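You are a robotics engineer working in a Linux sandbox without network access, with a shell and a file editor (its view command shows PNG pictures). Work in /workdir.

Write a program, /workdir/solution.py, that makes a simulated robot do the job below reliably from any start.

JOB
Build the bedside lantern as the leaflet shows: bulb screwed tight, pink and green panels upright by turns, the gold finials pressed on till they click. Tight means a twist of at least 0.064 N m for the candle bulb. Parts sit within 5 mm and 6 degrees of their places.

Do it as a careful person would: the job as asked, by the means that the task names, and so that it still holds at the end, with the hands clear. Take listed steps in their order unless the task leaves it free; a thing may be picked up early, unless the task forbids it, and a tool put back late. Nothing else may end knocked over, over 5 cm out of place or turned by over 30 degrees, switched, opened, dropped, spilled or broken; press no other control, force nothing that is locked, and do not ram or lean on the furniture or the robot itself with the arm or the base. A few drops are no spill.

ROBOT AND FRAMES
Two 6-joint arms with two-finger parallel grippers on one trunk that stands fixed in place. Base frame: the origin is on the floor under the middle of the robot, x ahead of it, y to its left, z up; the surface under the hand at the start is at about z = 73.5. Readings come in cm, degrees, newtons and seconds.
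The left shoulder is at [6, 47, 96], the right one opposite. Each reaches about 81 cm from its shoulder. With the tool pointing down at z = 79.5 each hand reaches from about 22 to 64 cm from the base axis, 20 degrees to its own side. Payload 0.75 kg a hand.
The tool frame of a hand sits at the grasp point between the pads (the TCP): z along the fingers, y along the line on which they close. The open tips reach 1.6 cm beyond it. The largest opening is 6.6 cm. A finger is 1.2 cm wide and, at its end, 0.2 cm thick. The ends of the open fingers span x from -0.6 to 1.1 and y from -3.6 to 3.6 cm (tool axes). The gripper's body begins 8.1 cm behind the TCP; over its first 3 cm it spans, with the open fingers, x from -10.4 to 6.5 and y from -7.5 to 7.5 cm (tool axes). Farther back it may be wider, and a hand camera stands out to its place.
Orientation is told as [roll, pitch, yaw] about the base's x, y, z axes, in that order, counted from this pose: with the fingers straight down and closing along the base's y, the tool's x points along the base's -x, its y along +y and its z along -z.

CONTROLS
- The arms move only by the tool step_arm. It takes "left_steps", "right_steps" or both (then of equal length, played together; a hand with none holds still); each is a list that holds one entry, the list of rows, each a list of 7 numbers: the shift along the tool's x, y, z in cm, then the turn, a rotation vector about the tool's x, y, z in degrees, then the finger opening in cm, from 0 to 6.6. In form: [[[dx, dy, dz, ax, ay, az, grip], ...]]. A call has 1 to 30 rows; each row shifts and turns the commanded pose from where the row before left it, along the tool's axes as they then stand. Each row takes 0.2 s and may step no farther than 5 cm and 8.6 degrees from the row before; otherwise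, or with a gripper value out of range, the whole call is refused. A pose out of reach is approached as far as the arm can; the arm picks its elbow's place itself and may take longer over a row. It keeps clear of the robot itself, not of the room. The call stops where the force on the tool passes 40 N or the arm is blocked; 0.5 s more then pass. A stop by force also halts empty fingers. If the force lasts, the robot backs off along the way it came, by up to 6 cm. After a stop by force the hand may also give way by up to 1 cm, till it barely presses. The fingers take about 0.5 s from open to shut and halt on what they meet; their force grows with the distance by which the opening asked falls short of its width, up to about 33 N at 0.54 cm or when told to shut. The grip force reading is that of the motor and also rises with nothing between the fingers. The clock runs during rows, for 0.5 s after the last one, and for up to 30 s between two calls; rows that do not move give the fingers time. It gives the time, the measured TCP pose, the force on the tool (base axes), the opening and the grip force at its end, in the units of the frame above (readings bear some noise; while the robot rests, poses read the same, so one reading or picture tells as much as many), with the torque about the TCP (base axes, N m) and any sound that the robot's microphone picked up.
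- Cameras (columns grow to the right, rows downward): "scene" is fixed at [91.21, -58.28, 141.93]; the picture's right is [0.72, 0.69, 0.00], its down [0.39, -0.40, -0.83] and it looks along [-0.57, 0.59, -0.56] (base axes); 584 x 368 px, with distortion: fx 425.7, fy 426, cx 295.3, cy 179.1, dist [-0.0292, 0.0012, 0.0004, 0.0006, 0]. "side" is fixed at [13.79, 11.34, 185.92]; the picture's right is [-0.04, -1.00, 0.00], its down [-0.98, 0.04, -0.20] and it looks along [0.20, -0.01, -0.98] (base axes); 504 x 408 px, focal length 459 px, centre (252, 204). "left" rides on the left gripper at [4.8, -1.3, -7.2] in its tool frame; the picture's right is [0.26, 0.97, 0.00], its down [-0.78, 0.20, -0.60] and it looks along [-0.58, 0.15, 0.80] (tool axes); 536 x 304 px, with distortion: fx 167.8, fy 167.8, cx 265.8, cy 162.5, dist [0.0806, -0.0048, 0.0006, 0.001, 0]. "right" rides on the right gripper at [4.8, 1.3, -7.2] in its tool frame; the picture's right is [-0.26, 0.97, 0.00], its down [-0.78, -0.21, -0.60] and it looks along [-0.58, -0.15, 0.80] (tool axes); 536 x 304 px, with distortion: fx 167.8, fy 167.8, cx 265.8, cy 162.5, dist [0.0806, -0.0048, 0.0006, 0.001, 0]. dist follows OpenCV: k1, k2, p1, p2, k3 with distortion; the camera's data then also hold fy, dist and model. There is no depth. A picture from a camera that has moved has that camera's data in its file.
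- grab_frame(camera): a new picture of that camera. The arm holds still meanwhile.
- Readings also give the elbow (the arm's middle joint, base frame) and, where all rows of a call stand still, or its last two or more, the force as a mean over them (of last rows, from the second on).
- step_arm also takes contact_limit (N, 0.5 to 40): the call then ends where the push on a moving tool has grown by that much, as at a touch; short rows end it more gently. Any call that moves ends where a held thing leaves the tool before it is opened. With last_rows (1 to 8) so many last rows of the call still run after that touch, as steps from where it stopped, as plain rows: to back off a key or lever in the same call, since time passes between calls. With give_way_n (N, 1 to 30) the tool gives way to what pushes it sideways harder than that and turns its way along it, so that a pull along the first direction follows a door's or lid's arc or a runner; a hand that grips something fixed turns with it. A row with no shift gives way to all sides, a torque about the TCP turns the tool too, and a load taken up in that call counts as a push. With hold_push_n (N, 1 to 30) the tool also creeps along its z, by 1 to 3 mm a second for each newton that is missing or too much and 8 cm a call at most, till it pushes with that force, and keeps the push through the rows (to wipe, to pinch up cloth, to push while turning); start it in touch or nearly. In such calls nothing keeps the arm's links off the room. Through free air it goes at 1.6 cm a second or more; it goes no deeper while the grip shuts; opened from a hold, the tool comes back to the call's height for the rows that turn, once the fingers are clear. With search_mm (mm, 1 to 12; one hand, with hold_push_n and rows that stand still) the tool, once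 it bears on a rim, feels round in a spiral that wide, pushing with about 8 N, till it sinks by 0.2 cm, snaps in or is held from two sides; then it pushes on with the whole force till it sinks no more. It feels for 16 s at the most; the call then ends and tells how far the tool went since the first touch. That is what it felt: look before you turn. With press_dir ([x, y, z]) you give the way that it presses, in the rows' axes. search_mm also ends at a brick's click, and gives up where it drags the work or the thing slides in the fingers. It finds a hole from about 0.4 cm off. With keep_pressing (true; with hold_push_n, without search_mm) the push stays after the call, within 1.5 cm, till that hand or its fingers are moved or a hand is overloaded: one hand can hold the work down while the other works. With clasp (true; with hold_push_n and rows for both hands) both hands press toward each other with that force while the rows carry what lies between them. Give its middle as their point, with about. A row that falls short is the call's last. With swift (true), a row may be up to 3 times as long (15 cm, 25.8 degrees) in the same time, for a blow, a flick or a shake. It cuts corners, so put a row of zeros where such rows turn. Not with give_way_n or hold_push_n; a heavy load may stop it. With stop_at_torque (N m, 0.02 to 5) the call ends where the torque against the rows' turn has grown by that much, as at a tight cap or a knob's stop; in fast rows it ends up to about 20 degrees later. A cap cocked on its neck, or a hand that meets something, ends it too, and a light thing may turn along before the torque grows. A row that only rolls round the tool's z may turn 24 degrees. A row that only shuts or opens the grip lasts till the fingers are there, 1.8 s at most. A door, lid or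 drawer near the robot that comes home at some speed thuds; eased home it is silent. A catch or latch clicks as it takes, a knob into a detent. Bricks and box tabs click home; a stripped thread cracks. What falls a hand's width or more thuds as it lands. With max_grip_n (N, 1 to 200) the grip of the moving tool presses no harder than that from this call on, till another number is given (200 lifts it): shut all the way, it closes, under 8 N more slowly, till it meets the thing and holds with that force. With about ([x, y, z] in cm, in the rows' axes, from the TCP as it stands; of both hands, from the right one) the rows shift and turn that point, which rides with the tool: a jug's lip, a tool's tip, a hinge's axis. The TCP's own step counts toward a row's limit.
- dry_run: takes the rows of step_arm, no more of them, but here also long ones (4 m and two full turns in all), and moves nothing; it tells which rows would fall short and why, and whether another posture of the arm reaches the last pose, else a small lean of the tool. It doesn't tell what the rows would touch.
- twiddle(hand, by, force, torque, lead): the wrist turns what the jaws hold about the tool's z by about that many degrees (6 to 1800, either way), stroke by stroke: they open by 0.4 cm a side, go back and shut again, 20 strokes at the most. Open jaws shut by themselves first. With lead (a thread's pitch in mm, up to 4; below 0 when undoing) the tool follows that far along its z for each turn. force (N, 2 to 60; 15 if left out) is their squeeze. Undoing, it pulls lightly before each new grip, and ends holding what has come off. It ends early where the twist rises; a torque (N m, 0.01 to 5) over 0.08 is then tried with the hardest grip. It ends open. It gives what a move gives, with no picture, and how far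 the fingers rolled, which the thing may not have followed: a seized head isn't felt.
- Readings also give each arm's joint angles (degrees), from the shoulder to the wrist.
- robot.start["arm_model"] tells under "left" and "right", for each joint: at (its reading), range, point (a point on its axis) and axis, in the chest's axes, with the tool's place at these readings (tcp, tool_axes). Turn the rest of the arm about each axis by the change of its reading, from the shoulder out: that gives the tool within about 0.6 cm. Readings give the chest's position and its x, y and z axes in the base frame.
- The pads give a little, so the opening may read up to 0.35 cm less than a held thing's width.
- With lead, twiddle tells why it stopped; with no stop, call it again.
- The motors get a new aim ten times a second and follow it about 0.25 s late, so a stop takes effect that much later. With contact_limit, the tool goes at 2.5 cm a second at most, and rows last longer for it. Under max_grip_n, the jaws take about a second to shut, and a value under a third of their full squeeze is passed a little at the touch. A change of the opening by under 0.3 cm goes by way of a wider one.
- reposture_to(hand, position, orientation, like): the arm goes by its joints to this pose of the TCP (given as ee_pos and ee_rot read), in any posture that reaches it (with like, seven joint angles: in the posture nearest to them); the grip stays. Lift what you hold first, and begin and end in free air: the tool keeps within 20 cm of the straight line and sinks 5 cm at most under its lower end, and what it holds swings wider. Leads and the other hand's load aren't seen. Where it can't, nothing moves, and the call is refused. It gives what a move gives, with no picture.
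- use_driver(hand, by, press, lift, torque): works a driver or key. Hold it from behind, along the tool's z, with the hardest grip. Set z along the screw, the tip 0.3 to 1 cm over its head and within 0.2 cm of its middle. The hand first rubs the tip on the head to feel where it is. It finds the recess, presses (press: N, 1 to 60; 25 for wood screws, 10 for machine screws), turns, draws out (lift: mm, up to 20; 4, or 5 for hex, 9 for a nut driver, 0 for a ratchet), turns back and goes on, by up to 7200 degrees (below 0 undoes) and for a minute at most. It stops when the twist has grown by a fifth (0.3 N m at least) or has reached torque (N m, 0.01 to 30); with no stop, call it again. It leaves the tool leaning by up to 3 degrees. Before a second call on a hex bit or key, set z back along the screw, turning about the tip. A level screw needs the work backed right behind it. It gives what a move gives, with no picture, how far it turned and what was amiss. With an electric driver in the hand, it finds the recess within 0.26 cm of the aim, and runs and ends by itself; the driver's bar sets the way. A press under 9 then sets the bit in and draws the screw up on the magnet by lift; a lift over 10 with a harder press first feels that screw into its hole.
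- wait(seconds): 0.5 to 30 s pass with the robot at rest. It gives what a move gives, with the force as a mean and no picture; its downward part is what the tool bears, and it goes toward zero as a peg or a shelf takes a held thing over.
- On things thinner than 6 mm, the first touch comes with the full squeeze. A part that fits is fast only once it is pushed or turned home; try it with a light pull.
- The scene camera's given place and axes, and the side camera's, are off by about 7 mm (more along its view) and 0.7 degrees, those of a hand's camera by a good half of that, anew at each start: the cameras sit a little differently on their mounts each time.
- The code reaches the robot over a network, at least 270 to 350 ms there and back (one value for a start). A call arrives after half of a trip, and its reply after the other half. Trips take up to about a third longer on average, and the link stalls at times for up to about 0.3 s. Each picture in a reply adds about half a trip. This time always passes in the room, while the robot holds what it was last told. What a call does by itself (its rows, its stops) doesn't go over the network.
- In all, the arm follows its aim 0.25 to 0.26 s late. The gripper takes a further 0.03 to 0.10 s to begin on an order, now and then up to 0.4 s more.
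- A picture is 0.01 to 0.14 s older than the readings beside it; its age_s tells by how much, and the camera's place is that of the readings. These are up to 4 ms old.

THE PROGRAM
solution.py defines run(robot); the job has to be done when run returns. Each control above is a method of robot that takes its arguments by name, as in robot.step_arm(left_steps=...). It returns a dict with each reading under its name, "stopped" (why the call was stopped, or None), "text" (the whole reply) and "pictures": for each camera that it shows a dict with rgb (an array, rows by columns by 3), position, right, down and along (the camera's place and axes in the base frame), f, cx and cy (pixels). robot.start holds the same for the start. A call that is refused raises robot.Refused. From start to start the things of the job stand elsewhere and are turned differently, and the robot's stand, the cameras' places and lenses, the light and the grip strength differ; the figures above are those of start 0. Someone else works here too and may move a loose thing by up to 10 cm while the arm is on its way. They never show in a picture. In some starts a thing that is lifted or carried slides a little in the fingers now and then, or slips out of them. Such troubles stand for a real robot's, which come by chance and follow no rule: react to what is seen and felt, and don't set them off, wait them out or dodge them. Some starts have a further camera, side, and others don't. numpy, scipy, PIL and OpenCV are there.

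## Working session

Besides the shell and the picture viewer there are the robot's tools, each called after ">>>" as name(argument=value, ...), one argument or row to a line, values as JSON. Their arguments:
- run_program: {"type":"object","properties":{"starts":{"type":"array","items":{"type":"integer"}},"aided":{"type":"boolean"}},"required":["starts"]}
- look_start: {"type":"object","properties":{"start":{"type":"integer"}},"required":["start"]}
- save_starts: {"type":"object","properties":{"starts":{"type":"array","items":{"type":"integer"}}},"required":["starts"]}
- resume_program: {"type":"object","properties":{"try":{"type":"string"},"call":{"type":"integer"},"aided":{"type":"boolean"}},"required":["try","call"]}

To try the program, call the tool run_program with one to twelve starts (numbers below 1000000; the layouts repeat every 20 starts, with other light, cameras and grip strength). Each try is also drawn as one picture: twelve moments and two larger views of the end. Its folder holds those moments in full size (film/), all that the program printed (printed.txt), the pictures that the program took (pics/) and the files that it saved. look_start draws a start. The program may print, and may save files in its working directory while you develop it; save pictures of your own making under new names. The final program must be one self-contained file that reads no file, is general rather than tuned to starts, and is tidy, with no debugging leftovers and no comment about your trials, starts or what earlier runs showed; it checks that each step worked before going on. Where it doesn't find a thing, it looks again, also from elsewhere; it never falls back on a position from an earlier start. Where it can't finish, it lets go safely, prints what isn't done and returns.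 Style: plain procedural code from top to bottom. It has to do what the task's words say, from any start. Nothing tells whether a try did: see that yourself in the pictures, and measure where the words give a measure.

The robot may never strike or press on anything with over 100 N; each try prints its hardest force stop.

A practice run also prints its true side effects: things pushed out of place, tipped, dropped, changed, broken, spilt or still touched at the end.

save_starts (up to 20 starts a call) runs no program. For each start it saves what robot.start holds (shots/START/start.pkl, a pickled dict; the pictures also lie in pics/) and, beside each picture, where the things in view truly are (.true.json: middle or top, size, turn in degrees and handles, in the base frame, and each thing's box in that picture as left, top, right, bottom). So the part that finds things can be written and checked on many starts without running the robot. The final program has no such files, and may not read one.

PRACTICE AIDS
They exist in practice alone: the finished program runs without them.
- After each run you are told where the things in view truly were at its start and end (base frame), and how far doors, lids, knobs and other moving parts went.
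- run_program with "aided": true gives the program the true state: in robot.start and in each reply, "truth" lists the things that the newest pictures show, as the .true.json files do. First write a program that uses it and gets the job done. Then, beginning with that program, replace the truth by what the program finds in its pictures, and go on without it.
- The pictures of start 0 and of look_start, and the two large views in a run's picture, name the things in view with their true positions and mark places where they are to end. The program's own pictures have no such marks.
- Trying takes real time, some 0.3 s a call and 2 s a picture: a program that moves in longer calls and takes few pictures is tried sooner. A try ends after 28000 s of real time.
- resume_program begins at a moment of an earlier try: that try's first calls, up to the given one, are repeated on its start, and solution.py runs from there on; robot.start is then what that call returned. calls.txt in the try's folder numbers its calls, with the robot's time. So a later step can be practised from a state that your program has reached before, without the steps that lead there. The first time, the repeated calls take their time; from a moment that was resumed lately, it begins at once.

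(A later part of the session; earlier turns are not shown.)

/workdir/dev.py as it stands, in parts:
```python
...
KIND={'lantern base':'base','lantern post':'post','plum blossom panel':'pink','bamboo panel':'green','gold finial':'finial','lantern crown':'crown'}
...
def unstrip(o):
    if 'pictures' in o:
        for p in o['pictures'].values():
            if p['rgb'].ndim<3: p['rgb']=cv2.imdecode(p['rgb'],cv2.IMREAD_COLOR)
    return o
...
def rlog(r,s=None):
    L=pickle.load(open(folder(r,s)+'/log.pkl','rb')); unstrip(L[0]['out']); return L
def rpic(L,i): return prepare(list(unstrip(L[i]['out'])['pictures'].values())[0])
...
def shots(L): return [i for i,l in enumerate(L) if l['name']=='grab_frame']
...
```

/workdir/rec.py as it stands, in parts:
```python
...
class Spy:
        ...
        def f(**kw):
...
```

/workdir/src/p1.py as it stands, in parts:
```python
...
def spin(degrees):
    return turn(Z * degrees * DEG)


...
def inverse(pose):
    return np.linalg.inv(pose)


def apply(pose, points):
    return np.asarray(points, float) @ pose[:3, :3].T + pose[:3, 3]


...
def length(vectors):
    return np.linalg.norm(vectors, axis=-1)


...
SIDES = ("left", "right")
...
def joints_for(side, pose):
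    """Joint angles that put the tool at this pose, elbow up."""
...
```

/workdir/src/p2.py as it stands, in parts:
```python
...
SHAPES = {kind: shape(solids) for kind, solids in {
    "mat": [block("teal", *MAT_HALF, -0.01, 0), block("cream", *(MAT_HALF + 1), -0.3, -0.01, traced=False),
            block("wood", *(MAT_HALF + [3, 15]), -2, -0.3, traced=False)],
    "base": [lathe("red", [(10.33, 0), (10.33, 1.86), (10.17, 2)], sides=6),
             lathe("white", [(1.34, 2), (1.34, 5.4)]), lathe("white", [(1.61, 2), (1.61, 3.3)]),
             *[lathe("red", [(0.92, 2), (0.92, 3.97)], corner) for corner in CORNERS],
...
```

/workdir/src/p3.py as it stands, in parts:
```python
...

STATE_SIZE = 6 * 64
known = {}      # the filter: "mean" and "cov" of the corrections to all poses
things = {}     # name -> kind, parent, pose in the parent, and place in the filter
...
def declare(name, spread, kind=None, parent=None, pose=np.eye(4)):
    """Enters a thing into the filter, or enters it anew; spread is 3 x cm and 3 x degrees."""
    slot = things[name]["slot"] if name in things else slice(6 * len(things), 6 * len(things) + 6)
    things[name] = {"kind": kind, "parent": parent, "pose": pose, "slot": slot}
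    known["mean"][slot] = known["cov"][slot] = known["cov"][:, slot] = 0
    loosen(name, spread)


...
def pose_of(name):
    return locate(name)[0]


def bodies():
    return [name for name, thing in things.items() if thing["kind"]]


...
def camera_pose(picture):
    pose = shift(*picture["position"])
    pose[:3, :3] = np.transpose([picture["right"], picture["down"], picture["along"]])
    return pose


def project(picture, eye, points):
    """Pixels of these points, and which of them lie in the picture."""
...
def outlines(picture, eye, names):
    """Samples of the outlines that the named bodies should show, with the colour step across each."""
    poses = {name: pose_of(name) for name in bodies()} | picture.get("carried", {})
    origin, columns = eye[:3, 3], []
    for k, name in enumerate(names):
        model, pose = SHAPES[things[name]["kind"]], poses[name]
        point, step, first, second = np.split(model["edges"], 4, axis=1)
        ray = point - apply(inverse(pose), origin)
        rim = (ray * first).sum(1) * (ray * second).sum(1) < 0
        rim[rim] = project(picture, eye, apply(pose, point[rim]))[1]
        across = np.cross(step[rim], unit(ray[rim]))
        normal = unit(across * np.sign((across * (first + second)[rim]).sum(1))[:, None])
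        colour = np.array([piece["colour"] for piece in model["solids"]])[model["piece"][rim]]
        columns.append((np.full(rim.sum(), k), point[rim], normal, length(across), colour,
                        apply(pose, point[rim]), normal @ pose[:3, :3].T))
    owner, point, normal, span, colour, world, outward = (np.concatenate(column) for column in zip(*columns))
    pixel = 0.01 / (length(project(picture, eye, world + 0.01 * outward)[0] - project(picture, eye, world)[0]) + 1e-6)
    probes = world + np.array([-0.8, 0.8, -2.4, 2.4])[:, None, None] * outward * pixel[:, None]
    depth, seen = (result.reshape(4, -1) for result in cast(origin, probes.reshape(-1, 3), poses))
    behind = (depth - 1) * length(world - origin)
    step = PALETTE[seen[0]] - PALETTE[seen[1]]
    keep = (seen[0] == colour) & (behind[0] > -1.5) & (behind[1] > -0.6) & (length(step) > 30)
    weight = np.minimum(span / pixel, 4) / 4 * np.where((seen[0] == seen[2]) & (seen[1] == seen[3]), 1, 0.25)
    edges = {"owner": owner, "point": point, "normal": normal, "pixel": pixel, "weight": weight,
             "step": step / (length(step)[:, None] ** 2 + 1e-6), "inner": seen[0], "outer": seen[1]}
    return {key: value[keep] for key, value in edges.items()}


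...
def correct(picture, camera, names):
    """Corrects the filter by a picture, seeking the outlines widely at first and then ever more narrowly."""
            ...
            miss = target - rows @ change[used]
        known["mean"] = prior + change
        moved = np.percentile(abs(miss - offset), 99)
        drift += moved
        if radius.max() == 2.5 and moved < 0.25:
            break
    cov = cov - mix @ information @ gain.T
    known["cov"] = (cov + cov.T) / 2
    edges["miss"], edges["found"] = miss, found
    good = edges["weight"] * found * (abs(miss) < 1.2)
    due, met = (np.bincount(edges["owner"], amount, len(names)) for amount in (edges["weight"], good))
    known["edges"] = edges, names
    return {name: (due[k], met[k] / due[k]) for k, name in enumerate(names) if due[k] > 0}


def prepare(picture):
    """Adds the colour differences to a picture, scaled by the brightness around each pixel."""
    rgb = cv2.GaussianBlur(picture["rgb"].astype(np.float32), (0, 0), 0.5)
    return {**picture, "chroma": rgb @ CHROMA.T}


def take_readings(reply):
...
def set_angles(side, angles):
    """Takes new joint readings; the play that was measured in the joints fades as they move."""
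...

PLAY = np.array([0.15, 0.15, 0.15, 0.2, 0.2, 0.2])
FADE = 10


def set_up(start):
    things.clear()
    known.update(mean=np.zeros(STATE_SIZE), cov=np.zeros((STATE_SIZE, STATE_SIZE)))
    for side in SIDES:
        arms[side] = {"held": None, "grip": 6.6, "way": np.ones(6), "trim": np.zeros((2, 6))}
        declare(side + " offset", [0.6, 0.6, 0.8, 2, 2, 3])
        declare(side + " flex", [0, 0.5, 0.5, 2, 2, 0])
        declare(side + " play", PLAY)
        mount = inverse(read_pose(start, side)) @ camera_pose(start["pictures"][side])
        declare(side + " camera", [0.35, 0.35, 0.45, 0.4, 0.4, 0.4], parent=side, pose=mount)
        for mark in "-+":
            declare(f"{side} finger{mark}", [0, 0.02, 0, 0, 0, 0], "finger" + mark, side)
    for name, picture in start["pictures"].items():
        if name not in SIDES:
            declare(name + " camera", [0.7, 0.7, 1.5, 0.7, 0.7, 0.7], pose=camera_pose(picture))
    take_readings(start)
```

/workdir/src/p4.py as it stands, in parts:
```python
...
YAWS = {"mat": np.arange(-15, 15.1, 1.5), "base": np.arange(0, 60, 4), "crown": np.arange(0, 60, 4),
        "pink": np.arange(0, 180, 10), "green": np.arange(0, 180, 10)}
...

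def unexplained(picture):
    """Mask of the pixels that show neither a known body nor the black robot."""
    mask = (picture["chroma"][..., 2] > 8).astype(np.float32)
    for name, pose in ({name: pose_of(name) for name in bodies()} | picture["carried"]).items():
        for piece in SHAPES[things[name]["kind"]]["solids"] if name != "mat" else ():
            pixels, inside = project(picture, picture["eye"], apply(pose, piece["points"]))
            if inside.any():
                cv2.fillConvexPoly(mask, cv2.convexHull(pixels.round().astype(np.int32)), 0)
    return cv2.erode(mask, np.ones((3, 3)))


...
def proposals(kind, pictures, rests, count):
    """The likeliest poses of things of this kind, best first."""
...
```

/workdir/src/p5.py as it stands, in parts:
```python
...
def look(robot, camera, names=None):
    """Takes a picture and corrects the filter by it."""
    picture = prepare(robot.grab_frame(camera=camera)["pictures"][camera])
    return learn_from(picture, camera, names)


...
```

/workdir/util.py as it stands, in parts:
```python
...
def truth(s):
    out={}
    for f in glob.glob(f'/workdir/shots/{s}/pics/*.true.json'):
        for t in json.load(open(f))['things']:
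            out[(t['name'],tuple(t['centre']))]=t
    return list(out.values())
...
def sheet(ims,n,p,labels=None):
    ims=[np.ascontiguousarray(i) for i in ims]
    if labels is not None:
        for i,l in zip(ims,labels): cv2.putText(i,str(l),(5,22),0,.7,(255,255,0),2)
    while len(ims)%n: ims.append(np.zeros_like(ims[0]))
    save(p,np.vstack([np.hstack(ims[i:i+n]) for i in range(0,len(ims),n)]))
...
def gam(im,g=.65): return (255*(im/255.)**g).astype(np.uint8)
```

```bash
cd /workdir && cat src/p5.py e1.py rec.py dev.py util.py
```

```text
# ---------------------------------------------------------------- moving

REACH = 59.7
SAG = np.array([0, 1.3, 1.2, 2.0, 2.0, 0])
FRICTION = np.array([0.13, 0.9, 0.5, 0.2, 0.25, 0.2])
LIMITS = np.array([[-170, -95, 20, -100, 12, -165], [170, 67, 170, 100, 120, 165]]) * DEG


def call(robot, control, **arguments):
    reply = getattr(robot, control)(**arguments)
    take_readings(reply)
    return reply


def wanted_readings(side, pose):
    angles = joints_for(side, pose)
    return angles - joint_errors(side, chain(side, angles)[2])


def reachable(side, pose):
    angles = joints_for(side, pose)
    near = length(apply(pose, -LINKS[5]) - SHOULDER[side]) <= REACH
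    return near and (angles > LIMITS[0]).all() and (angles < LIMITS[1]).all()


def leaned(side, pose, pivot):
    """This pose, leaned toward the shoulder about a pivot just as far as is needed to reach it."""
    axis = unit(np.cross(Z, SHOULDER[side] - pivot))
    for degrees in np.arange(0, 60, 1.0):
        result = shift(*pivot) @ turn(axis * degrees * DEG) @ shift(*-pivot) @ pose
        if length(apply(result, -LINKS[5]) - SHOULDER[side]) <= REACH:
            break
    return result


def command_for(side, readings):
    """The pose to command so that the soft joints, moving on as they last did, come to these readings."""
    arm = arms[side]
    lead = arm["way"] * FRICTION - SAG * chain(side, readings)[2] + np.where(arm["way"] > 0, *arm["trim"])
    angles = readings + lead * DEG
    angles[2] = max(angles[2], 20 * DEG)
    return chain(side, angles)[0]


def resume_control(robot, side):
    """Sets the commanded pose anew, to where the arm now stands."""
    arm = arms[side]
    arm["aim"] = arm["angles"]
    arm["command"] = command_for(side, arm["aim"])
    angles = np.insert(joints_for(side, arm["command"]) / DEG, 2, 0)
    call(robot, "reposture_to", hand=side, position=arm["command"][:3, 3].tolist(), like=angles.tolist(),
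         orientation=Rotation.from_matrix((arm["command"] @ DOWN)[:3, :3]).as_euler("xyz", degrees=True).tolist())


def rows_to(side, command):
    arm, rows = arms[side], []
    change = inverse(arm["command"]) @ command
    rotation = rotation_of(change)
    count = int(max(length(change[:3, 3]) / 4.9, length(rotation) / (8.4 * DEG))) + 1
    for k in range(count):
        step = apply(turn(-rotation * k / count), change[:3, 3] / count)
        rows.append([*step.tolist(), *(rotation / count / DEG).tolist(), float(arm["grip"])])
    arm["command"] = command
    return rows


def eased(side, waypoints, pace):
    """Joint readings, one set per row, along these waypoints: at most pace cm a row, slower at both ends."""
    waypoints = np.array(waypoints)
    poses = [chain(side, angles)[0] for angles in waypoints]
    costs = [max(length(b[:3, 3] - a[:3, 3]), length(rotation_of(inverse(a) @ b)) / DEG / 2.2, 1e-6) / pace
             for a, b in zip(poses, poses[1:])]
    marks = np.concatenate([[0], np.cumsum(costs)])
    count = int(marks[-1] + 2 * min(1, marks[-1]) ** 0.5) + 1
    speeds = np.minimum(np.minimum(np.arange(count) + 1, np.arange(count, 0, -1) - 0.4) / 3, 1)
    times = np.cumsum(speeds) / speeds.sum() * marks[-1]
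    return np.transpose([np.interp(times, marks, column) for column in waypoints.T])


def follow(robot, side, legs, pace=3.2, free=True, **options):
    """Takes the hand through lists of true poses.  Returns why it was stopped, or None."""
    arm, rows = arms[side], []
    here = arm["angles"]
    for leg in legs:
        for readings in eased(side, [here] + [wanted_readings(side, pose) for pose in leg], pace):
            moved = abs(readings - here) > 0.01 * DEG
            arm["way"] = np.where(moved, np.sign(readings - here), arm["way"])
            rows += rows_to(side, command_for(side, readings))
            here = readings
    arm["aim"] = here
    stopped = play(robot, side, rows, **options)
    if free and not stopped:
        learned = 0.6 * (arm["aim"] - arm["angles"]) / DEG
        arm["trim"] += learned * [arm["way"] > 0, arm["way"] < 0]
    return stopped


def play(robot, side, rows, **options):
    for first in range(0, len(rows), 30):
        reply = call(robot, "step_arm", **{side + "_steps": [rows[first:first + 30]]}, **options)
        if reply["stopped"] or any("out of reach" in key for key in reply):
            return reply["stopped"] or "out of reach"
    return None


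def look(robot, camera, names=None):
    """Takes a picture and corrects the filter by it."""
    picture = prepare(robot.grab_frame(camera=camera)["pictures"][camera])
    return learn_from(picture, camera, names)


def carrier(name):
    parent = things[name]["parent"]
    return parent if parent in SIDES or parent is None else carrier(parent)


def learn_from(picture, camera, names=None):
    if camera in SIDES:
        set_angles(camera, joints_for(camera, camera_pose(picture) @ inverse(things[camera + " camera"]["pose"])))
    names = [name for name in names or bodies() if "finger" not in name or carrier(name) == camera]
    picture["match"] = correct(picture, camera + " camera", names)
    picture["eye"] = pose_of(camera + " camera")
    picture["carried"] = {name: pose_of(name) for name in bodies() if carrier(name)}
    return picture


def hand_over(side, point, tilt=0, twist=0):
    """Tool pose at a point, facing away from the shoulder (or twisted from that) and tilted outward."""
    return shift(*point) @ spin(heading(point - SHOULDER[side]) + twist) @ pitch(-tilt) @ DOWN


def view_of(side, point, distance, twist=0):
    """Tool pose from which the hand's camera sees a point well clear of the fingers."""
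    pose = hand_over(side, point, -10, twist) @ shift(-4.8 + 0.2 * distance, 0, 7.2 - distance)
    return leaned(side, pose, point)


def joint_line(side, start, end):
    a, b = joints_for(side, start), joints_for(side, end)
    count = int(abs(b - a).max() / (3 * DEG)) + 1
    return [chain(side, a + (b - a) * (k + 1) / count)[0] for k in range(count)]


def go(robot, side, pose, pace=3.2):
    here = pose_of(side)
    legs = []
    if here[2, 3] < 98 and length(pose[:3, 3] - here[:3, 3]) > 12:
        here = leaned(side, shift(0, 0, 101 - here[2, 3]) @ here, here[:3, 3] + Z * (101 - here[2, 3]))
        legs.append([here])
    return follow(robot, side, legs + [joint_line(side, here, pose)], pace)


def run(robot):
    set_up(robot.start)
    pics = {k: dict(prepare(p), eye=camera_pose(p), carried={}) for k, p in robot.start["pictures"].items()}
    (sc, M), = proposals("mat", list(pics.values()), [spin(a) for a in YAWS["mat"]], 1)
    declare("mat", [1.5, 1.5, 0, 0, 0, 1.5], "mat", None, M)
    park = {s: hand_over(s, np.array([28, -45 * SIGN[s], 110.])) for s in SIDES}
    for s in SIDES:
        resume_control(robot, s)
        go(robot, s, park[s])
    for c in pics:
        if c not in SIDES:
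            look(robot, c)
    rng = np.random.default_rng(1)
    for s, spots in (("left", [(6, 30, 0), (-8, 30, 25), (-6, 8, -25), (8, 10, 0)]), ("right", [(6, -42, 0), (-10, -40, -25), (-6, -18, 25), (10, -12, 0), (-4, 0, -25)])):
        for x, y, tw in spots:
            go(robot, s, view_of(s, apply(M, [x, y, 0]), 37, tw))
            note(s, look(robot, s)["match"])
        p = apply(M, [-5, -2 * SIGN[s], 0])
        base = view_of(s, p, 29, 0)
        base = shift(*unit((SHOULDER[s] - p) * [1, 1, 0]) * 2) @ base
        for k in range(26):
            a = [1.5, .5, .15][k % 3]
            if k % 3 == 0: T = base
            T = shift(*rng.normal(0, a, 3) * [1, 1, .7]) @ T @ turn(rng.normal(0, a, 3) * DEG * 1.3)
            T = leaned(s, T, p)
            go(robot, s, T)
            look(robot, s)
            note(s, (arms[s]["aim"] - arms[s]["angles"]) / DEG, arms[s]["way"], pose_of(s)[:3, 3] - T[:3, 3])
        go(robot, s, park[s])


import pickle, time, copy, traceback
LOG = []
def _strip(reply):
    out = dict(reply)
    if "pictures" in out:
        out["pictures"] = {k: {**p, "rgb": cv2.imencode(".png", p["rgb"], [cv2.IMWRITE_PNG_COMPRESSION, 1])[1]} for k, p in out["pictures"].items()}
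    return out
def _snap():
    return dict(mean=known["mean"].copy(), sd=np.sqrt(abs(np.diag(known["cov"]))), things=copy.deepcopy(things), arms=copy.deepcopy(arms))
_txt = []
def note(*a):
    with np.printoptions(precision=2, suppress=True, linewidth=200):
        line = "[%d %.0fs] " % (len(LOG) - 1, _T[0]) + " ".join(("%.2f" % x) if isinstance(x, (float, np.floating)) else str(x) for x in a)
    with open("notes.txt", "a") as f: f.write(line + "\n")
_T = [0]
class Spy:
    def __init__(self, robot):
        self._r = robot; self.start = robot.start; self.Refused = robot.Refused
        LOG.append(dict(name="start", kw={}, out=_strip(robot.start)))
    def __getattr__(self, name):
        def f(**kw):
            pre = copy.deepcopy(arms)
            try: out = getattr(self._r, name)(**kw)
            except self._r.Refused as e:
                note("REFUSED", name, e); raise
            LOG.append(dict(name=name, kw=kw, out=_strip(out), arms=pre))
            _T[0] = out.get("time", _T[0])
            odd = [l for l in out.get("text", "").split("\n") if not l.startswith(("left_", "right_", "chest", "time", "left joints", "right joints"))] if name != "grab_frame" else []
            if odd: note(name, odd)
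            return out
        return f
_learn = learn_from
def learn_from(picture, camera, *a, **k):
    before = known["mean"].copy()
    r = _learn(picture, camera, *a, **k)
    LOG[-1].setdefault("snaps", {})[camera] = dict(_snap(), before=before, match=picture.get("match"))
    return r
_run = run
def run(robot):
    t = time.process_time()
    try: _run(Spy(robot))
    except Exception:
        note(traceback.format_exc()); print(traceback.format_exc()[-700:])
    finally:
        note("cpu", time.process_time() - t)
        pickle.dump(LOG, open("log.pkl", "wb"))
        pickle.dump((known, things, arms), open("end.pkl", "wb"))
import sys,time
from util import load,truth,log,pic,sheet,save,up,gam,ortho,virt
import pickle,glob
for f in sorted(glob.glob('/workdir/src/p[0-9].py')): exec(compile(open(f).read(),f,'exec'))
np.set_printoptions(precision=2,suppress=True,linewidth=190)
KIND={'lantern base':'base','lantern post':'post','plum blossom panel':'pink','bamboo panel':'green','gold finial':'finial','lantern crown':'crown'}
def overlay(picture,camera,k=2,box=None,g=.65,names=None):
    names=names or bodies(); e=outlines(picture,pose_of(camera),names)
    eye,world,outward,rows=place_edges(e,names,camera)
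    im=gam(up(picture['rgb'],k),g).copy()
    if len(world):
        off,found=seek_edges(picture,eye,world,outward,e['step'],np.full(len(world),2.5))
        for u,o,f in zip(project(picture,eye,world)[0],off,found):
            col=(0,255,0) if f and abs(o)<.6 else (255,255,0) if f and o>0 else (0,200,255) if f else (255,0,255)
            cv2.circle(im,(int((u[0]+.5)*k*8-4),int((u[1]+.5)*k*8-4)),6,col,-1,cv2.LINE_AA,3)
    return im if box is None else im[box[1]*k:box[3]*k,box[0]*k:box[2]*k]
def from_truth(s,sp=.05):
    n={}
    for t in truth(s):
        k=KIND[t['name']]; n[k]=n.get(k,0)+1; name=k if k in('base','crown') else f'{k} {n[k]}'
        yaw=t['yaw']+(0 if k in('base','crown') else 0)
        P=shift(*t['centre'][:2],t['foot_top_z'][0])@spin(yaw)
        declare(name,[sp,sp,0,0,0,.7 if k not in('post','finial') else 0],k,None,P)
        if k=='post': declare(f'cup {n[k]}',[sp,sp,0,0,0,0],'cup',None,P)
        if k in('pink','green'): declare(f'stand {k} {n[k]}',[sp,sp,0,0,0,.7],'stand',None,P)
def at_picture(side,picture):
    T=camera_pose(picture)@inverse(things[side+' camera']['pose']); set_angles(side,joints_for(side,T))
def st(n): return known['mean'][things[n]['slot']]
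def sd(n): return np.sqrt(np.diag(known['cov']))[things[n]['slot']]
def restore(f='t1.pkl'):
    P,th,cov=pickle.load(open(f,'rb')); set_up(log('003')[0][2]); things.update(th); known['cov']=cov; return P
def goto(P,i):
    m,a,side,p,rep=P[i]; take_readings(rep); known['mean']=m.copy(); arms[side]['angles']=a; return side,p
def zoom(p,camera,at,size=6,px=500,names=None,upv=Z,dots=True,g=.6):
    eye=pose_of(camera); at=np.array(at,float); a=at-eye[:3,3]; D=length(a); a=a/D; r=unit(np.cross(a,upv)); dn=np.cross(a,r)
    U,V=np.meshgrid(*[(np.arange(px)-px/2+.5)/px*size]*2)
    im=gam(sample(p['rgb'],project(p,eye,at+U[...,None]*r+V[...,None]*dn)[0]),g).copy()
    if dots:
        names=names or bodies(); e=outlines(p,eye,names); _,W,O,_=place_edges(e,names,camera); W=W-eye[:3,3]; W=W/(W@a)[:,None]*D
        for w in W:
            u=np.array([w@r,w@dn])/size*px+px/2-.5
            if abs(u).max()<3000: cv2.circle(im,(int(u[0]*8),int(u[1]*8)),10,(0,255,0),-1,cv2.LINE_AA,3)
    return im
def unstrip(o):
    if 'pictures' in o:
        for p in o['pictures'].values():
            if p['rgb'].ndim<3: p['rgb']=cv2.imdecode(p['rgb'],cv2.IMREAD_COLOR)
    return o
def folder(r,s=None): return sorted(glob.glob(f'/workdir/runs/{r:03d}_start{s}' if s is not None else f'/workdir/runs/{r:03d}_*'))[0]
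def rlog(r,s=None):
    L=pickle.load(open(folder(r,s)+'/log.pkl','rb')); unstrip(L[0]['out']); return L
def rpic(L,i): return prepare(list(unstrip(L[i]['out'])['pictures'].values())[0])
def jump(L,i):
    cam,S=list(L[i]['snaps'].items())[0]
    things.clear(); things.update(S['things']); arms.update(S['arms']); known['mean']=S['mean'].copy(); known['cov']=np.diag(S['sd']**2)
    return cam,rpic(L,i)
def shots(L): return [i for i,l in enumerate(L) if l['name']=='grab_frame']
def scat(x,y,c=None,title='',size=(300,260)):
    im=np.full((size[1],size[0],3),255,np.uint8); x=np.array(x,float);y=np.array(y,float); c=np.zeros(len(x),int) if c is None else np.unique(c,return_inverse=True)[1]
    cols=[(0,0,255),(255,0,0),(0,160,0),(200,150,0),(180,0,180),(0,180,180),(0,0,0),(120,120,120)]
    x0,x1,y0,y1=x.min(),x.max()+1e-9,y.min(),y.max()+1e-9; f=lambda a,b:(int(10+(a-x0)/(x1-x0)*(size[0]-20)),int(size[1]-18-(b-y0)/(y1-y0)*(size[1]-40)))
    cv2.line(im,f(x0,0),f(x1,0),(200,200,200))
    for a,b,k in zip(x,y,c): cv2.circle(im,f(a,b),1,cols[k%8],-1)
    cv2.putText(im,'%s y %.2f..%.2f'%(title,y0,y1),(2,13),0,.45,(0,0,0)); cv2.putText(im,'x %.2f..%.2f'%(x0,x1),(2,size[1]-3),0,.45,(0,0,0)); im[:,-1]=0; im[-1]=0
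    return im
import pickle, json, numpy as np, cv2, glob, os
def load(s): return pickle.load(open(f'/workdir/shots/{s}/start.pkl','rb'))
def truth(s):
    out={}
    for f in glob.glob(f'/workdir/shots/{s}/pics/*.true.json'):
        for t in json.load(open(f))['things']:
            out[(t['name'],tuple(t['centre']))]=t
    return list(out.values())
def up(im,k): return cv2.resize(im,None,fx=k,fy=k,interpolation=cv2.INTER_CUBIC)
def save(p,im): cv2.imwrite(p,np.ascontiguousarray(im[...,::-1]))
def proj(cam,P):
    P=np.asarray(P,float); d=P-cam['position']
    x=d@cam['right']; y=d@cam['down']; z=d@cam['along']
    x=x/z;y=y/z
    if cam.get('dist') is not None:
        k1,k2,p1,p2,k3=cam['dist']; r2=x*x+y*y; f=1+k1*r2+k2*r2*r2+k3*r2**3
        x,y=x*f+2*p1*x*y+p2*(r2+2*x*x), y*f+p1*(r2+2*y*y)+2*p2*x*y
    return np.stack([cam['f']*x+cam['cx'],cam.get('fy',cam['f'])*y+cam['cy']],-1)
def ortho(cam,z,x0=15,x1=70,y0=-55,y1=55,k=8):
    xs=np.arange(x1,x0,-1/k); ys=np.arange(y1,y0,-1/k)
    X,Y=np.meshgrid(xs,ys,indexing='ij'); uv=proj(cam,np.stack([X,Y,np.full_like(X,z)],-1)).astype(np.float32)
    return cv2.remap(cam['rgb'],uv[...,0],uv[...,1],cv2.INTER_CUBIC)
def log(r): return pickle.load(open(glob.glob(f'/workdir/runs/{r}*/log.pkl')[0],'rb'))
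def pic(L,i):
    return list(L[i][2]['pictures'].values())[0]
def sheet(ims,n,p,labels=None):
    ims=[np.ascontiguousarray(i) for i in ims]
    if labels is not None:
        for i,l in zip(ims,labels): cv2.putText(i,str(l),(5,22),0,.7,(255,255,0),2)
    while len(ims)%n: ims.append(np.zeros_like(ims[0]))
    save(p,np.vstack([np.hstack(ims[i:i+n]) for i in range(0,len(ims),n)]))
def virt(cam,uv,f=600,size=(500,500),upv=(0,0,1)):
    d=(uv[0]-cam['cx'])/cam['f'],(uv[1]-cam['cy'])/cam['f']
    a=cam['along']+d[0]*cam['right']+d[1]*cam['down']; a=a/np.linalg.norm(a)
    r=np.cross(a,upv); r/=np.linalg.norm(r); dn=np.cross(a,r)
    U,V=np.meshgrid(np.arange(size[0])-size[0]/2,np.arange(size[1])-size[1]/2)
    P=cam['position']+a+U[...,None]/f*r+V[...,None]/f*dn
    m=proj(cam,P).astype(np.float32)
    return cv2.remap(cam['rgb'],m[...,0],m[...,1],cv2.INTER_CUBIC),dict(position=cam['position'],right=r,down=dn,along=a,f=f,cx=size[0]/2,cy=size[1]/2)
def gam(im,g=.65): return (255*(im/255.)**g).astype(np.uint8)
```

View /workdir/start0/pics/000_scene.png

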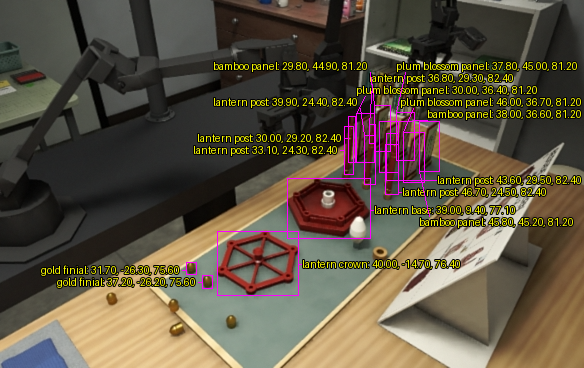

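```bash
cd /workdir && cat > t5.py <<'E'
from dev import *
L=rlog(5,0); S=shots(L); print(S[:14], len(S))
ims=[]
for i in S:
    cam=list(L[i]['snaps'])[0]
    ims.append((i,cam))
print(ims)
sel=[i for i,c in ims if c=='left'][:4]+[i for i,c in ims if c=='right'][:5]
sheet([gam(rpic(L,i)['rgb']) for i in sel],3,'v/a.png',sel)
print(truth(0)[:3])
E
python t5.py
```

```text
[5, 6, 8, 10, 12, 14, 16, 18, 20, 22, 24, 26, 28, 30] 63
[(5, 'scene'), (6, 'side'), (8, 'left'), (10, 'left'), (12, 'left'), (14, 'left'), (16, 'left'), (18, 'left'), (20, 'left'), (22, 'left'), (24, 'left'), (26, 'left'), (28, 'left'), (30, 'left'), (32, 'left'), (34, 'left'), (36, 'left'), (38, 'left'), (40, 'left'), (42, 'left'), (44, 'left'), (46, 'left'), (48, 'left'), (50, 'left'), (52, 'left'), (54, 'left'), (56, 'left'), (58, 'left'), (60, 'left'), (62, 'left'), (64, 'left'), (66, 'left'), (69, 'right'), (71, 'right'), (73, 'right'), (75, 'right'), (77, 'right'), (79, 'right'), (81, 'right'), (83, 'right'), (85, 'right'), (87, 'right'), (89, 'right'), (91, 'right'), (93, 'right'), (95, 'right'), (97, 'right'), (99, 'right'), (101, 'right'), (103, 'right'), (105, 'right'), (107, 'right'), (109, 'right'), (111, 'right'), (113, 'right'), (115, 'right'), (117, 'right'), (119, 'right'), (121, 'right'), (123, 'right'), (125, 'right'), (127, 'right'), (129, 'right')]
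[{'name': 'lantern base', 'centre': [39.0, 9.4, 77.1], 'size': [20.8, 18.0, 5.4], 'yaw': -89.0, 'tilt': 0, 'foot_top_z': [74.4, 79.8], 'box': [13, -16, 168, 61]}, {'name': 'lantern post', 'centre': [46.7, 24.5, 82.4], 'size': [1.5, 1.5, 16.1], 'yaw': -89.0, 'tilt': 0, 'foot_top_z': [74.4, 90.5], 'box': [144, 64, 200, 90]}, {'name': 'plum blossom panel', 'centre': [46.0, 36.7, 81.2], 'size': [6.0, 0.5, 13.6], 'yaw': -89.0, 'tilt': 0, 'foot_top_z': [74.4, 88.0], 'box': [235, 78, 280, 109]}]
```

View /workdir/v/a.png

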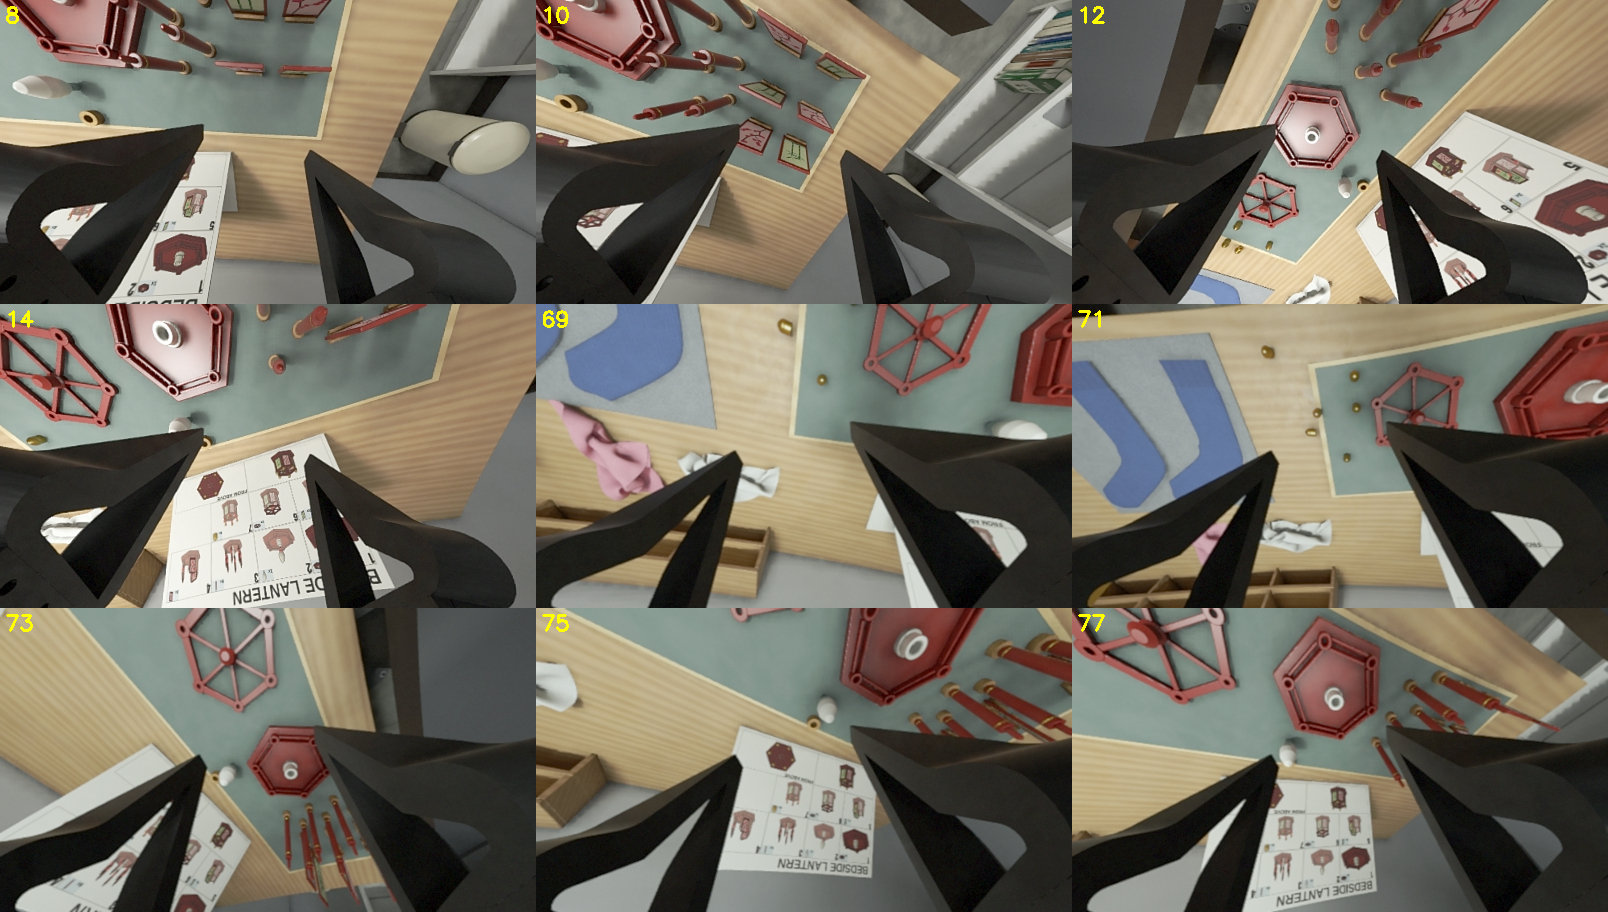

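```bash
cd /workdir && python - <<'E'
import re
s=open('src/p3.py').read()
s=s.replace('''    edges["miss"], edges["found"] = miss, found
''','').replace('''    known["edges"] = edges, names
''','')
s=s.replace('''    poses = {name: pose_of(name) for name in bodies()} | picture.get("carried", {})
''','''    poses = {name: pose_of(name) for name in bodies()}
''')
s=s.replace('''

PLAY = np.array([0.15, 0.15, 0.15, 0.2, 0.2, 0.2])
FADE = 10
''','')
s=s.replace('''STATE_SIZE = 6 * 64
''','''STATE_SIZE = 6 * 56
PLAY = np.array([0.06, 0.06, 0.06, 0.1, 0.1, 0.1])     # degrees of error that come and go in each joint
FADE = 10                                              # degrees of travel over which they change
''')
s=s.replace('''    slot = things[name]["slot"] if name in things else slice(6 * len(things), 6 * len(things) + 6)
''','''    taken = {thing["slot"].start for other, thing in things.items() if other != name}
    first = min(set(range(0, STATE_SIZE, 6)) - taken)
    slot = slice(first, first + 6)
''')
s=s.replace('''    for name, picture in start["pictures"].items():
        if name not in SIDES:
            declare(name + " camera", [0.7, 0.7, 1.5, 0.7, 0.7, 0.7], pose=camera_pose(picture))
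''','')
s=s.replace('[0.35, 0.35, 0.45, 0.4, 0.4, 0.4]','[0.35, 0.35, 0.6, 0.4, 0.4, 0.4]').replace('[0, 0.5, 0.5, 2, 2, 0]','[0, 0.2, 0.2, 0.5, 0.5, 0]')
s=s.replace('''    """Adds the colour differences to a picture, scaled by the brightness around each pixel."""''','''    """Adds the colour differences to a picture."""''')
open('src/p3.py','w').write(s)
s=open('src/p4.py').read()
s=s.replace('''    for name, pose in ({name: pose_of(name) for name in bodies()} | picture["carried"]).items():
        for piece in SHAPES[things[name]["kind"]]["solids"] if name != "mat" else ():
            pixels, inside = project(picture, picture["eye"], apply(pose, piece["points"]))
''','''    for name in bodies():
        for piece in SHAPES[things[name]["kind"]]["solids"] if name != "mat" else ():
            pixels, inside = project(picture, picture["eye"], apply(pose_of(name), piece["points"]))
''')
s=s.replace('''    """Mask of the pixels that show neither a known body nor the black robot."""
''','''    """Mask of the pixels that show neither a known body nor the black robot."""
    recall(picture)
''')
s=s.replace('''def unexplained(picture):''','''def recall(picture):
    """Sets the arm that took a picture as it then stood, and notes where its camera was."""
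    side, picture["eye"] = picture["camera"], camera_pose(picture)
    if side in SIDES:
        set_angles(side, joints_for(side, picture["eye"] @ inverse(things[side + " camera"]["pose"])))
        picture["eye"] = pose_of(side + " camera")


def unexplained(picture):''')
open('src/p4.py','w').write(s)
s=open('src/p5.py').read()
a=s.index('def look(');b=s.index('def hand_over')
s=s[:a]+'''def look(robot, camera, names=None):
    """Takes a picture and corrects the filter by it."""
    picture = prepare(robot.grab_frame(camera=camera)["pictures"][camera], camera)
    picture["match"] = learn_from(picture, names)
    return picture


def carrier(name):
    parent = things[name]["parent"]
    return parent if parent in SIDES or parent is None else carrier(parent)


def learn_from(picture, names=None):
    side = picture["camera"]
    recall(picture)
    names = [name for name in names or bodies() if "finger" not in name or carrier(name) == side]
    return correct(picture, side + " camera", names)


'''+s[b:]
open('src/p5.py','w').write(s)
s=open('src/p3.py').read()
s=s.replace('def prepare(picture):','def prepare(picture, camera):').replace('return {**picture, "chroma"','return {**picture, "camera": camera, "chroma"')
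open('src/p3.py','w').write(s)
s=open('dev.py').read()
s=s.replace("def rpic(L,i): return prepare(list(unstrip(L[i]['out'])['pictures'].values())[0])","def rpic(L,i): c,p=list(unstrip(L[i]['out'])['pictures'].items())[0]; return prepare(p,c)")
open('dev.py','w').write(s)
E
cat > t6.py <<'E'
from dev import *
def survey(s):
    L=rlog(5,s); S=shots(L); cams=[list(L[i]['snaps'])[0] for i in S]
    sel=[i for i,c in zip(S,cams) if c=='left'][:4]+[i for i,c in zip(S,cams) if c=='right'][:5]
    start=L[0]['out']; set_up(start)
    pics=[prepare(p,k) for k,p in start['pictures'].items()]
    (sc,M),=proposals('mat',pics,[spin(a) for a in YAWS['mat']],1)
    declare('mat',[1.5,1.5,0,0,0,1.5],'mat',None,M)
    P=[]
    for i in sel:
        take_readings(L[i-1]['out']); p=rpic(L,i); learn_from(p); P.append(p)
    return P
def nearest(s,kind,pose):
    T=[t for t in truth(s) if KIND[t['name']]==kind]
    return min([length(np.array(t['centre'][:2])-pose[:2,3]) for t in T]) if T else -1
if __name__=='__main__':
  for s in (0,7,8,9,10,16):
    t=time.time(); P=survey(s); print('start',s,'%.1fs'%(time.time()-t))
    for kind,n in (('base',3),('crown',3),('post',9),('pink',5),('green',5),('bulb',3),('ring',3),('finial',9)):
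        t=time.time(); F=proposals(kind,P,[spin(a) for a in YAWS.get(kind,[0])],n)
        print('  ',kind,'%.1fs'%(time.time()-t),' '.join('%.2f(%.1f)'%(sc,nearest(s,kind,T)) if kind not in('bulb','ring','finial') else '%.2f(%.0f,%.0f)'%(sc,*T[:2,3]) for sc,T in F))
E
python t6.py
```

```text
start 0 0.5s
   base 0.2s 1.23(0.3) 0.68(71.1) 0.65(31.1)
   crown 0.1s 0.84(0.4) 0.46(32.7) 0.44(21.9)
   post 0.2s 0.80(0.5) 0.77(0.5) 0.75(0.3) 0.74(0.3) 0.73(0.8) 0.69(6.0) 0.67(10.0) 0.65(4.0) 0.65(10.0)
   pink 0.4s 0.89(92.3) 0.84(98.1) 0.83(0.3) 0.82(89.2) 0.79(95.5)
   green 0.4s 0.60(0.4) 0.40(0.2) 0.40(30.1) 0.37(3.3) 0.36(2.9)
   bulb 0.2s 0.71(52,3) 0.47(82,5) 0.43(83,4)
   ring 0.1s 0.59(58,5) 0.34(30,29) 0.28(37,29)
   finial 0.2s 0.76(48,-29) 0.73(37,-26) 0.70(38,-34) 0.64(32,-26) 0.57(27,-42) 0.47(42,-36) 0.11(42,-33) 0.10(20,7) 0.10(46,6)
start 7 0.5s
   base 0.1s 1.28(0.5) 0.78(68.9) 0.68(74.1)
   crown 0.1s 0.87(0.4) 0.38(12.9) 0.35(13.7)
   post 0.2s 0.77(1.1) 0.76(0.8) 0.74(1.2) 0.72(1.1) 0.70(1.3) 0.68(12.6) 0.67(0.2) 0.66(5.6) 0.63(3.8)
   pink 0.4s 0.86(96.5) 0.85(0.7) 0.82(24.7) 0.81(0.5) 0.79(94.1)
   green 0.4s 0.54(0.3) 0.43(0.4) 0.42(0.5) 0.36(3.3) 0.33(3.2)
   bulb 0.2s 0.70(56,-16) 0.49(38,-2) 0.46(45,-60)
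   ring 0.1s 0.26(38,-47) 0.24(23,14) 0.23(27,52)
   finial 0.2s 0.75(47,-34) 0.72(34,-37) 0.68(29,-36) 0.62(30,-40) 0.46(43,-47) 0.46(38,-48) 0.17(56,-6) 0.11(15,-4) 0.10(6,-64)
start 8 0.5s
   base 0.1s 1.25(0.4) 0.67(64.8) 0.60(29.8)
   crown 0.1s 0.83(0.3) 0.36(10.9) 0.34(13.6)
   post 0.2s 1.65(22.6) 0.77(0.4) 0.74(0.7) 0.74(0.4) 0.74(0.2) 0.72(0.8) 0.66(13.1) 0.65(5.5) 0.65(0.8)
   pink 0.4s 1.00(25.0) 0.98(0.4) 0.97(92.4) 0.95(95.2) 0.94(99.3)
   green 0.4s 0.63(0.1) 0.52(0.3) 0.49(0.5) 0.37(3.1) 0.35(24.4)
   bulb 0.2s 0.56(54,-19) 0.50(82,-28) 0.43(49,-5)
   ring 0.1s 0.23(50,31) 0.22(46,-54) 0.20(44,22)
   finial 0.2s 0.80(45,-42) 0.74(52,-41) 0.71(36,-40) 0.66(36,-45) 0.60(53,-52) 0.57(45,-54) 0.27(63,-9) 0.12(58,54) 0.10(25,-0)
start 9 0.5s
   base 0.1s 1.26(0.4) 0.77(70.6) 0.66(38.7)
   crown 0.1s 0.87(0.6) 0.37(13.6) 0.34(13.0)
   post 0.2s 0.76(1.0) 0.75(1.2) 0.74(0.7) 0.73(0.6) 0.68(1.1) 0.67(5.2) 0.63(18.0) 0.62(1.4) 0.62(12.9)
   pink 0.4s 0.90(1.2) 0.85(98.0) 0.81(101.7) 0.79(1.0) 0.79(94.7)
   green 0.4s 0.59(0.7) 0.41(1.4) 0.40(0.5) 0.39(3.5) 0.36(4.6)
   bulb 0.2s 0.79(48,-12) 0.51(21,-64) 0.49(52,-79)
   ring 0.1s 0.24(52,-10) 0.22(19,18) 0.21(28,32)
   finial 0.2s 0.80(42,-38) 0.73(26,-40) 0.57(30,-41) 0.55(26,-45) 0.50(37,-43) 0.32(23,-51) 0.21(23,-53) 0.11(22,-6) 0.11(57,59)
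start 10 0.5s
   base 0.2s 1.22(0.3) 0.79(72.1) 0.73(88.2)
   crown 0.1s 0.85(0.5) 0.37(13.7) 0.33(11.3)
   post 0.3s 0.76(0.4) 0.74(0.6) 0.72(1.0) 0.70(0.8) 0.70(1.0) 0.69(0.8) 0.66(13.0) 0.63(12.8) 0.62(16.9)
   pink 0.4s 0.92(0.4) 0.89(109.2) 0.88(106.2) 0.85(90.0) 0.85(98.2)
   green 0.5s 0.53(0.4) 0.39(0.2) 0.34(10.0) 0.33(11.3) 0.32(9.8)
   bulb 0.2s 0.97(44,13) 0.61(52,8) 0.50(37,10)
   ring 0.1s 0.26(27,30) 0.23(30,29) 0.22(38,25)
   finial 0.2s 0.84(46,-26) 0.76(39,-27) 0.63(29,-26) 0.29(32,-35) 0.29(56,5) 0.27(30,-38) 0.23(35,-39) 0.11(30,14) 0.11(63,79)
start 16 0.5s
   base 0.1s 1.21(0.7) 0.80(72.4) 0.70(83.6)
   crown 0.1s 0.83(0.8) 0.36(13.9) 0.34(10.2)
   post 0.2s 0.81(0.3) 0.74(0.6) 0.74(0.2) 0.74(0.5) 0.73(0.1) 0.72(13.3) 0.68(4.9) 0.67(10.1) 0.67(13.6)
   pink 0.4s 0.89(91.7) 0.86(92.9) 0.86(96.6) 0.84(109.7) 0.83(98.0)
   green 0.4s 0.62(0.6) 0.42(3.5) 0.38(1.1) 0.37(28.6) 0.34(11.4)
   bulb 0.2s 0.74(54,-4) 0.47(83,12) 0.46(68,-53)
   ring 0.1s 0.75(57,6) 0.40(30,31) 0.31(75,-64)
   finial 0.2s 0.85(48,-22) 0.66(35,-24) 0.64(30,-24) 0.51(31,-37) 0.48(32,-30) 0.47(36,-39) 0.18(46,48) 0.16(36,-37) 0.10(32,16)
```

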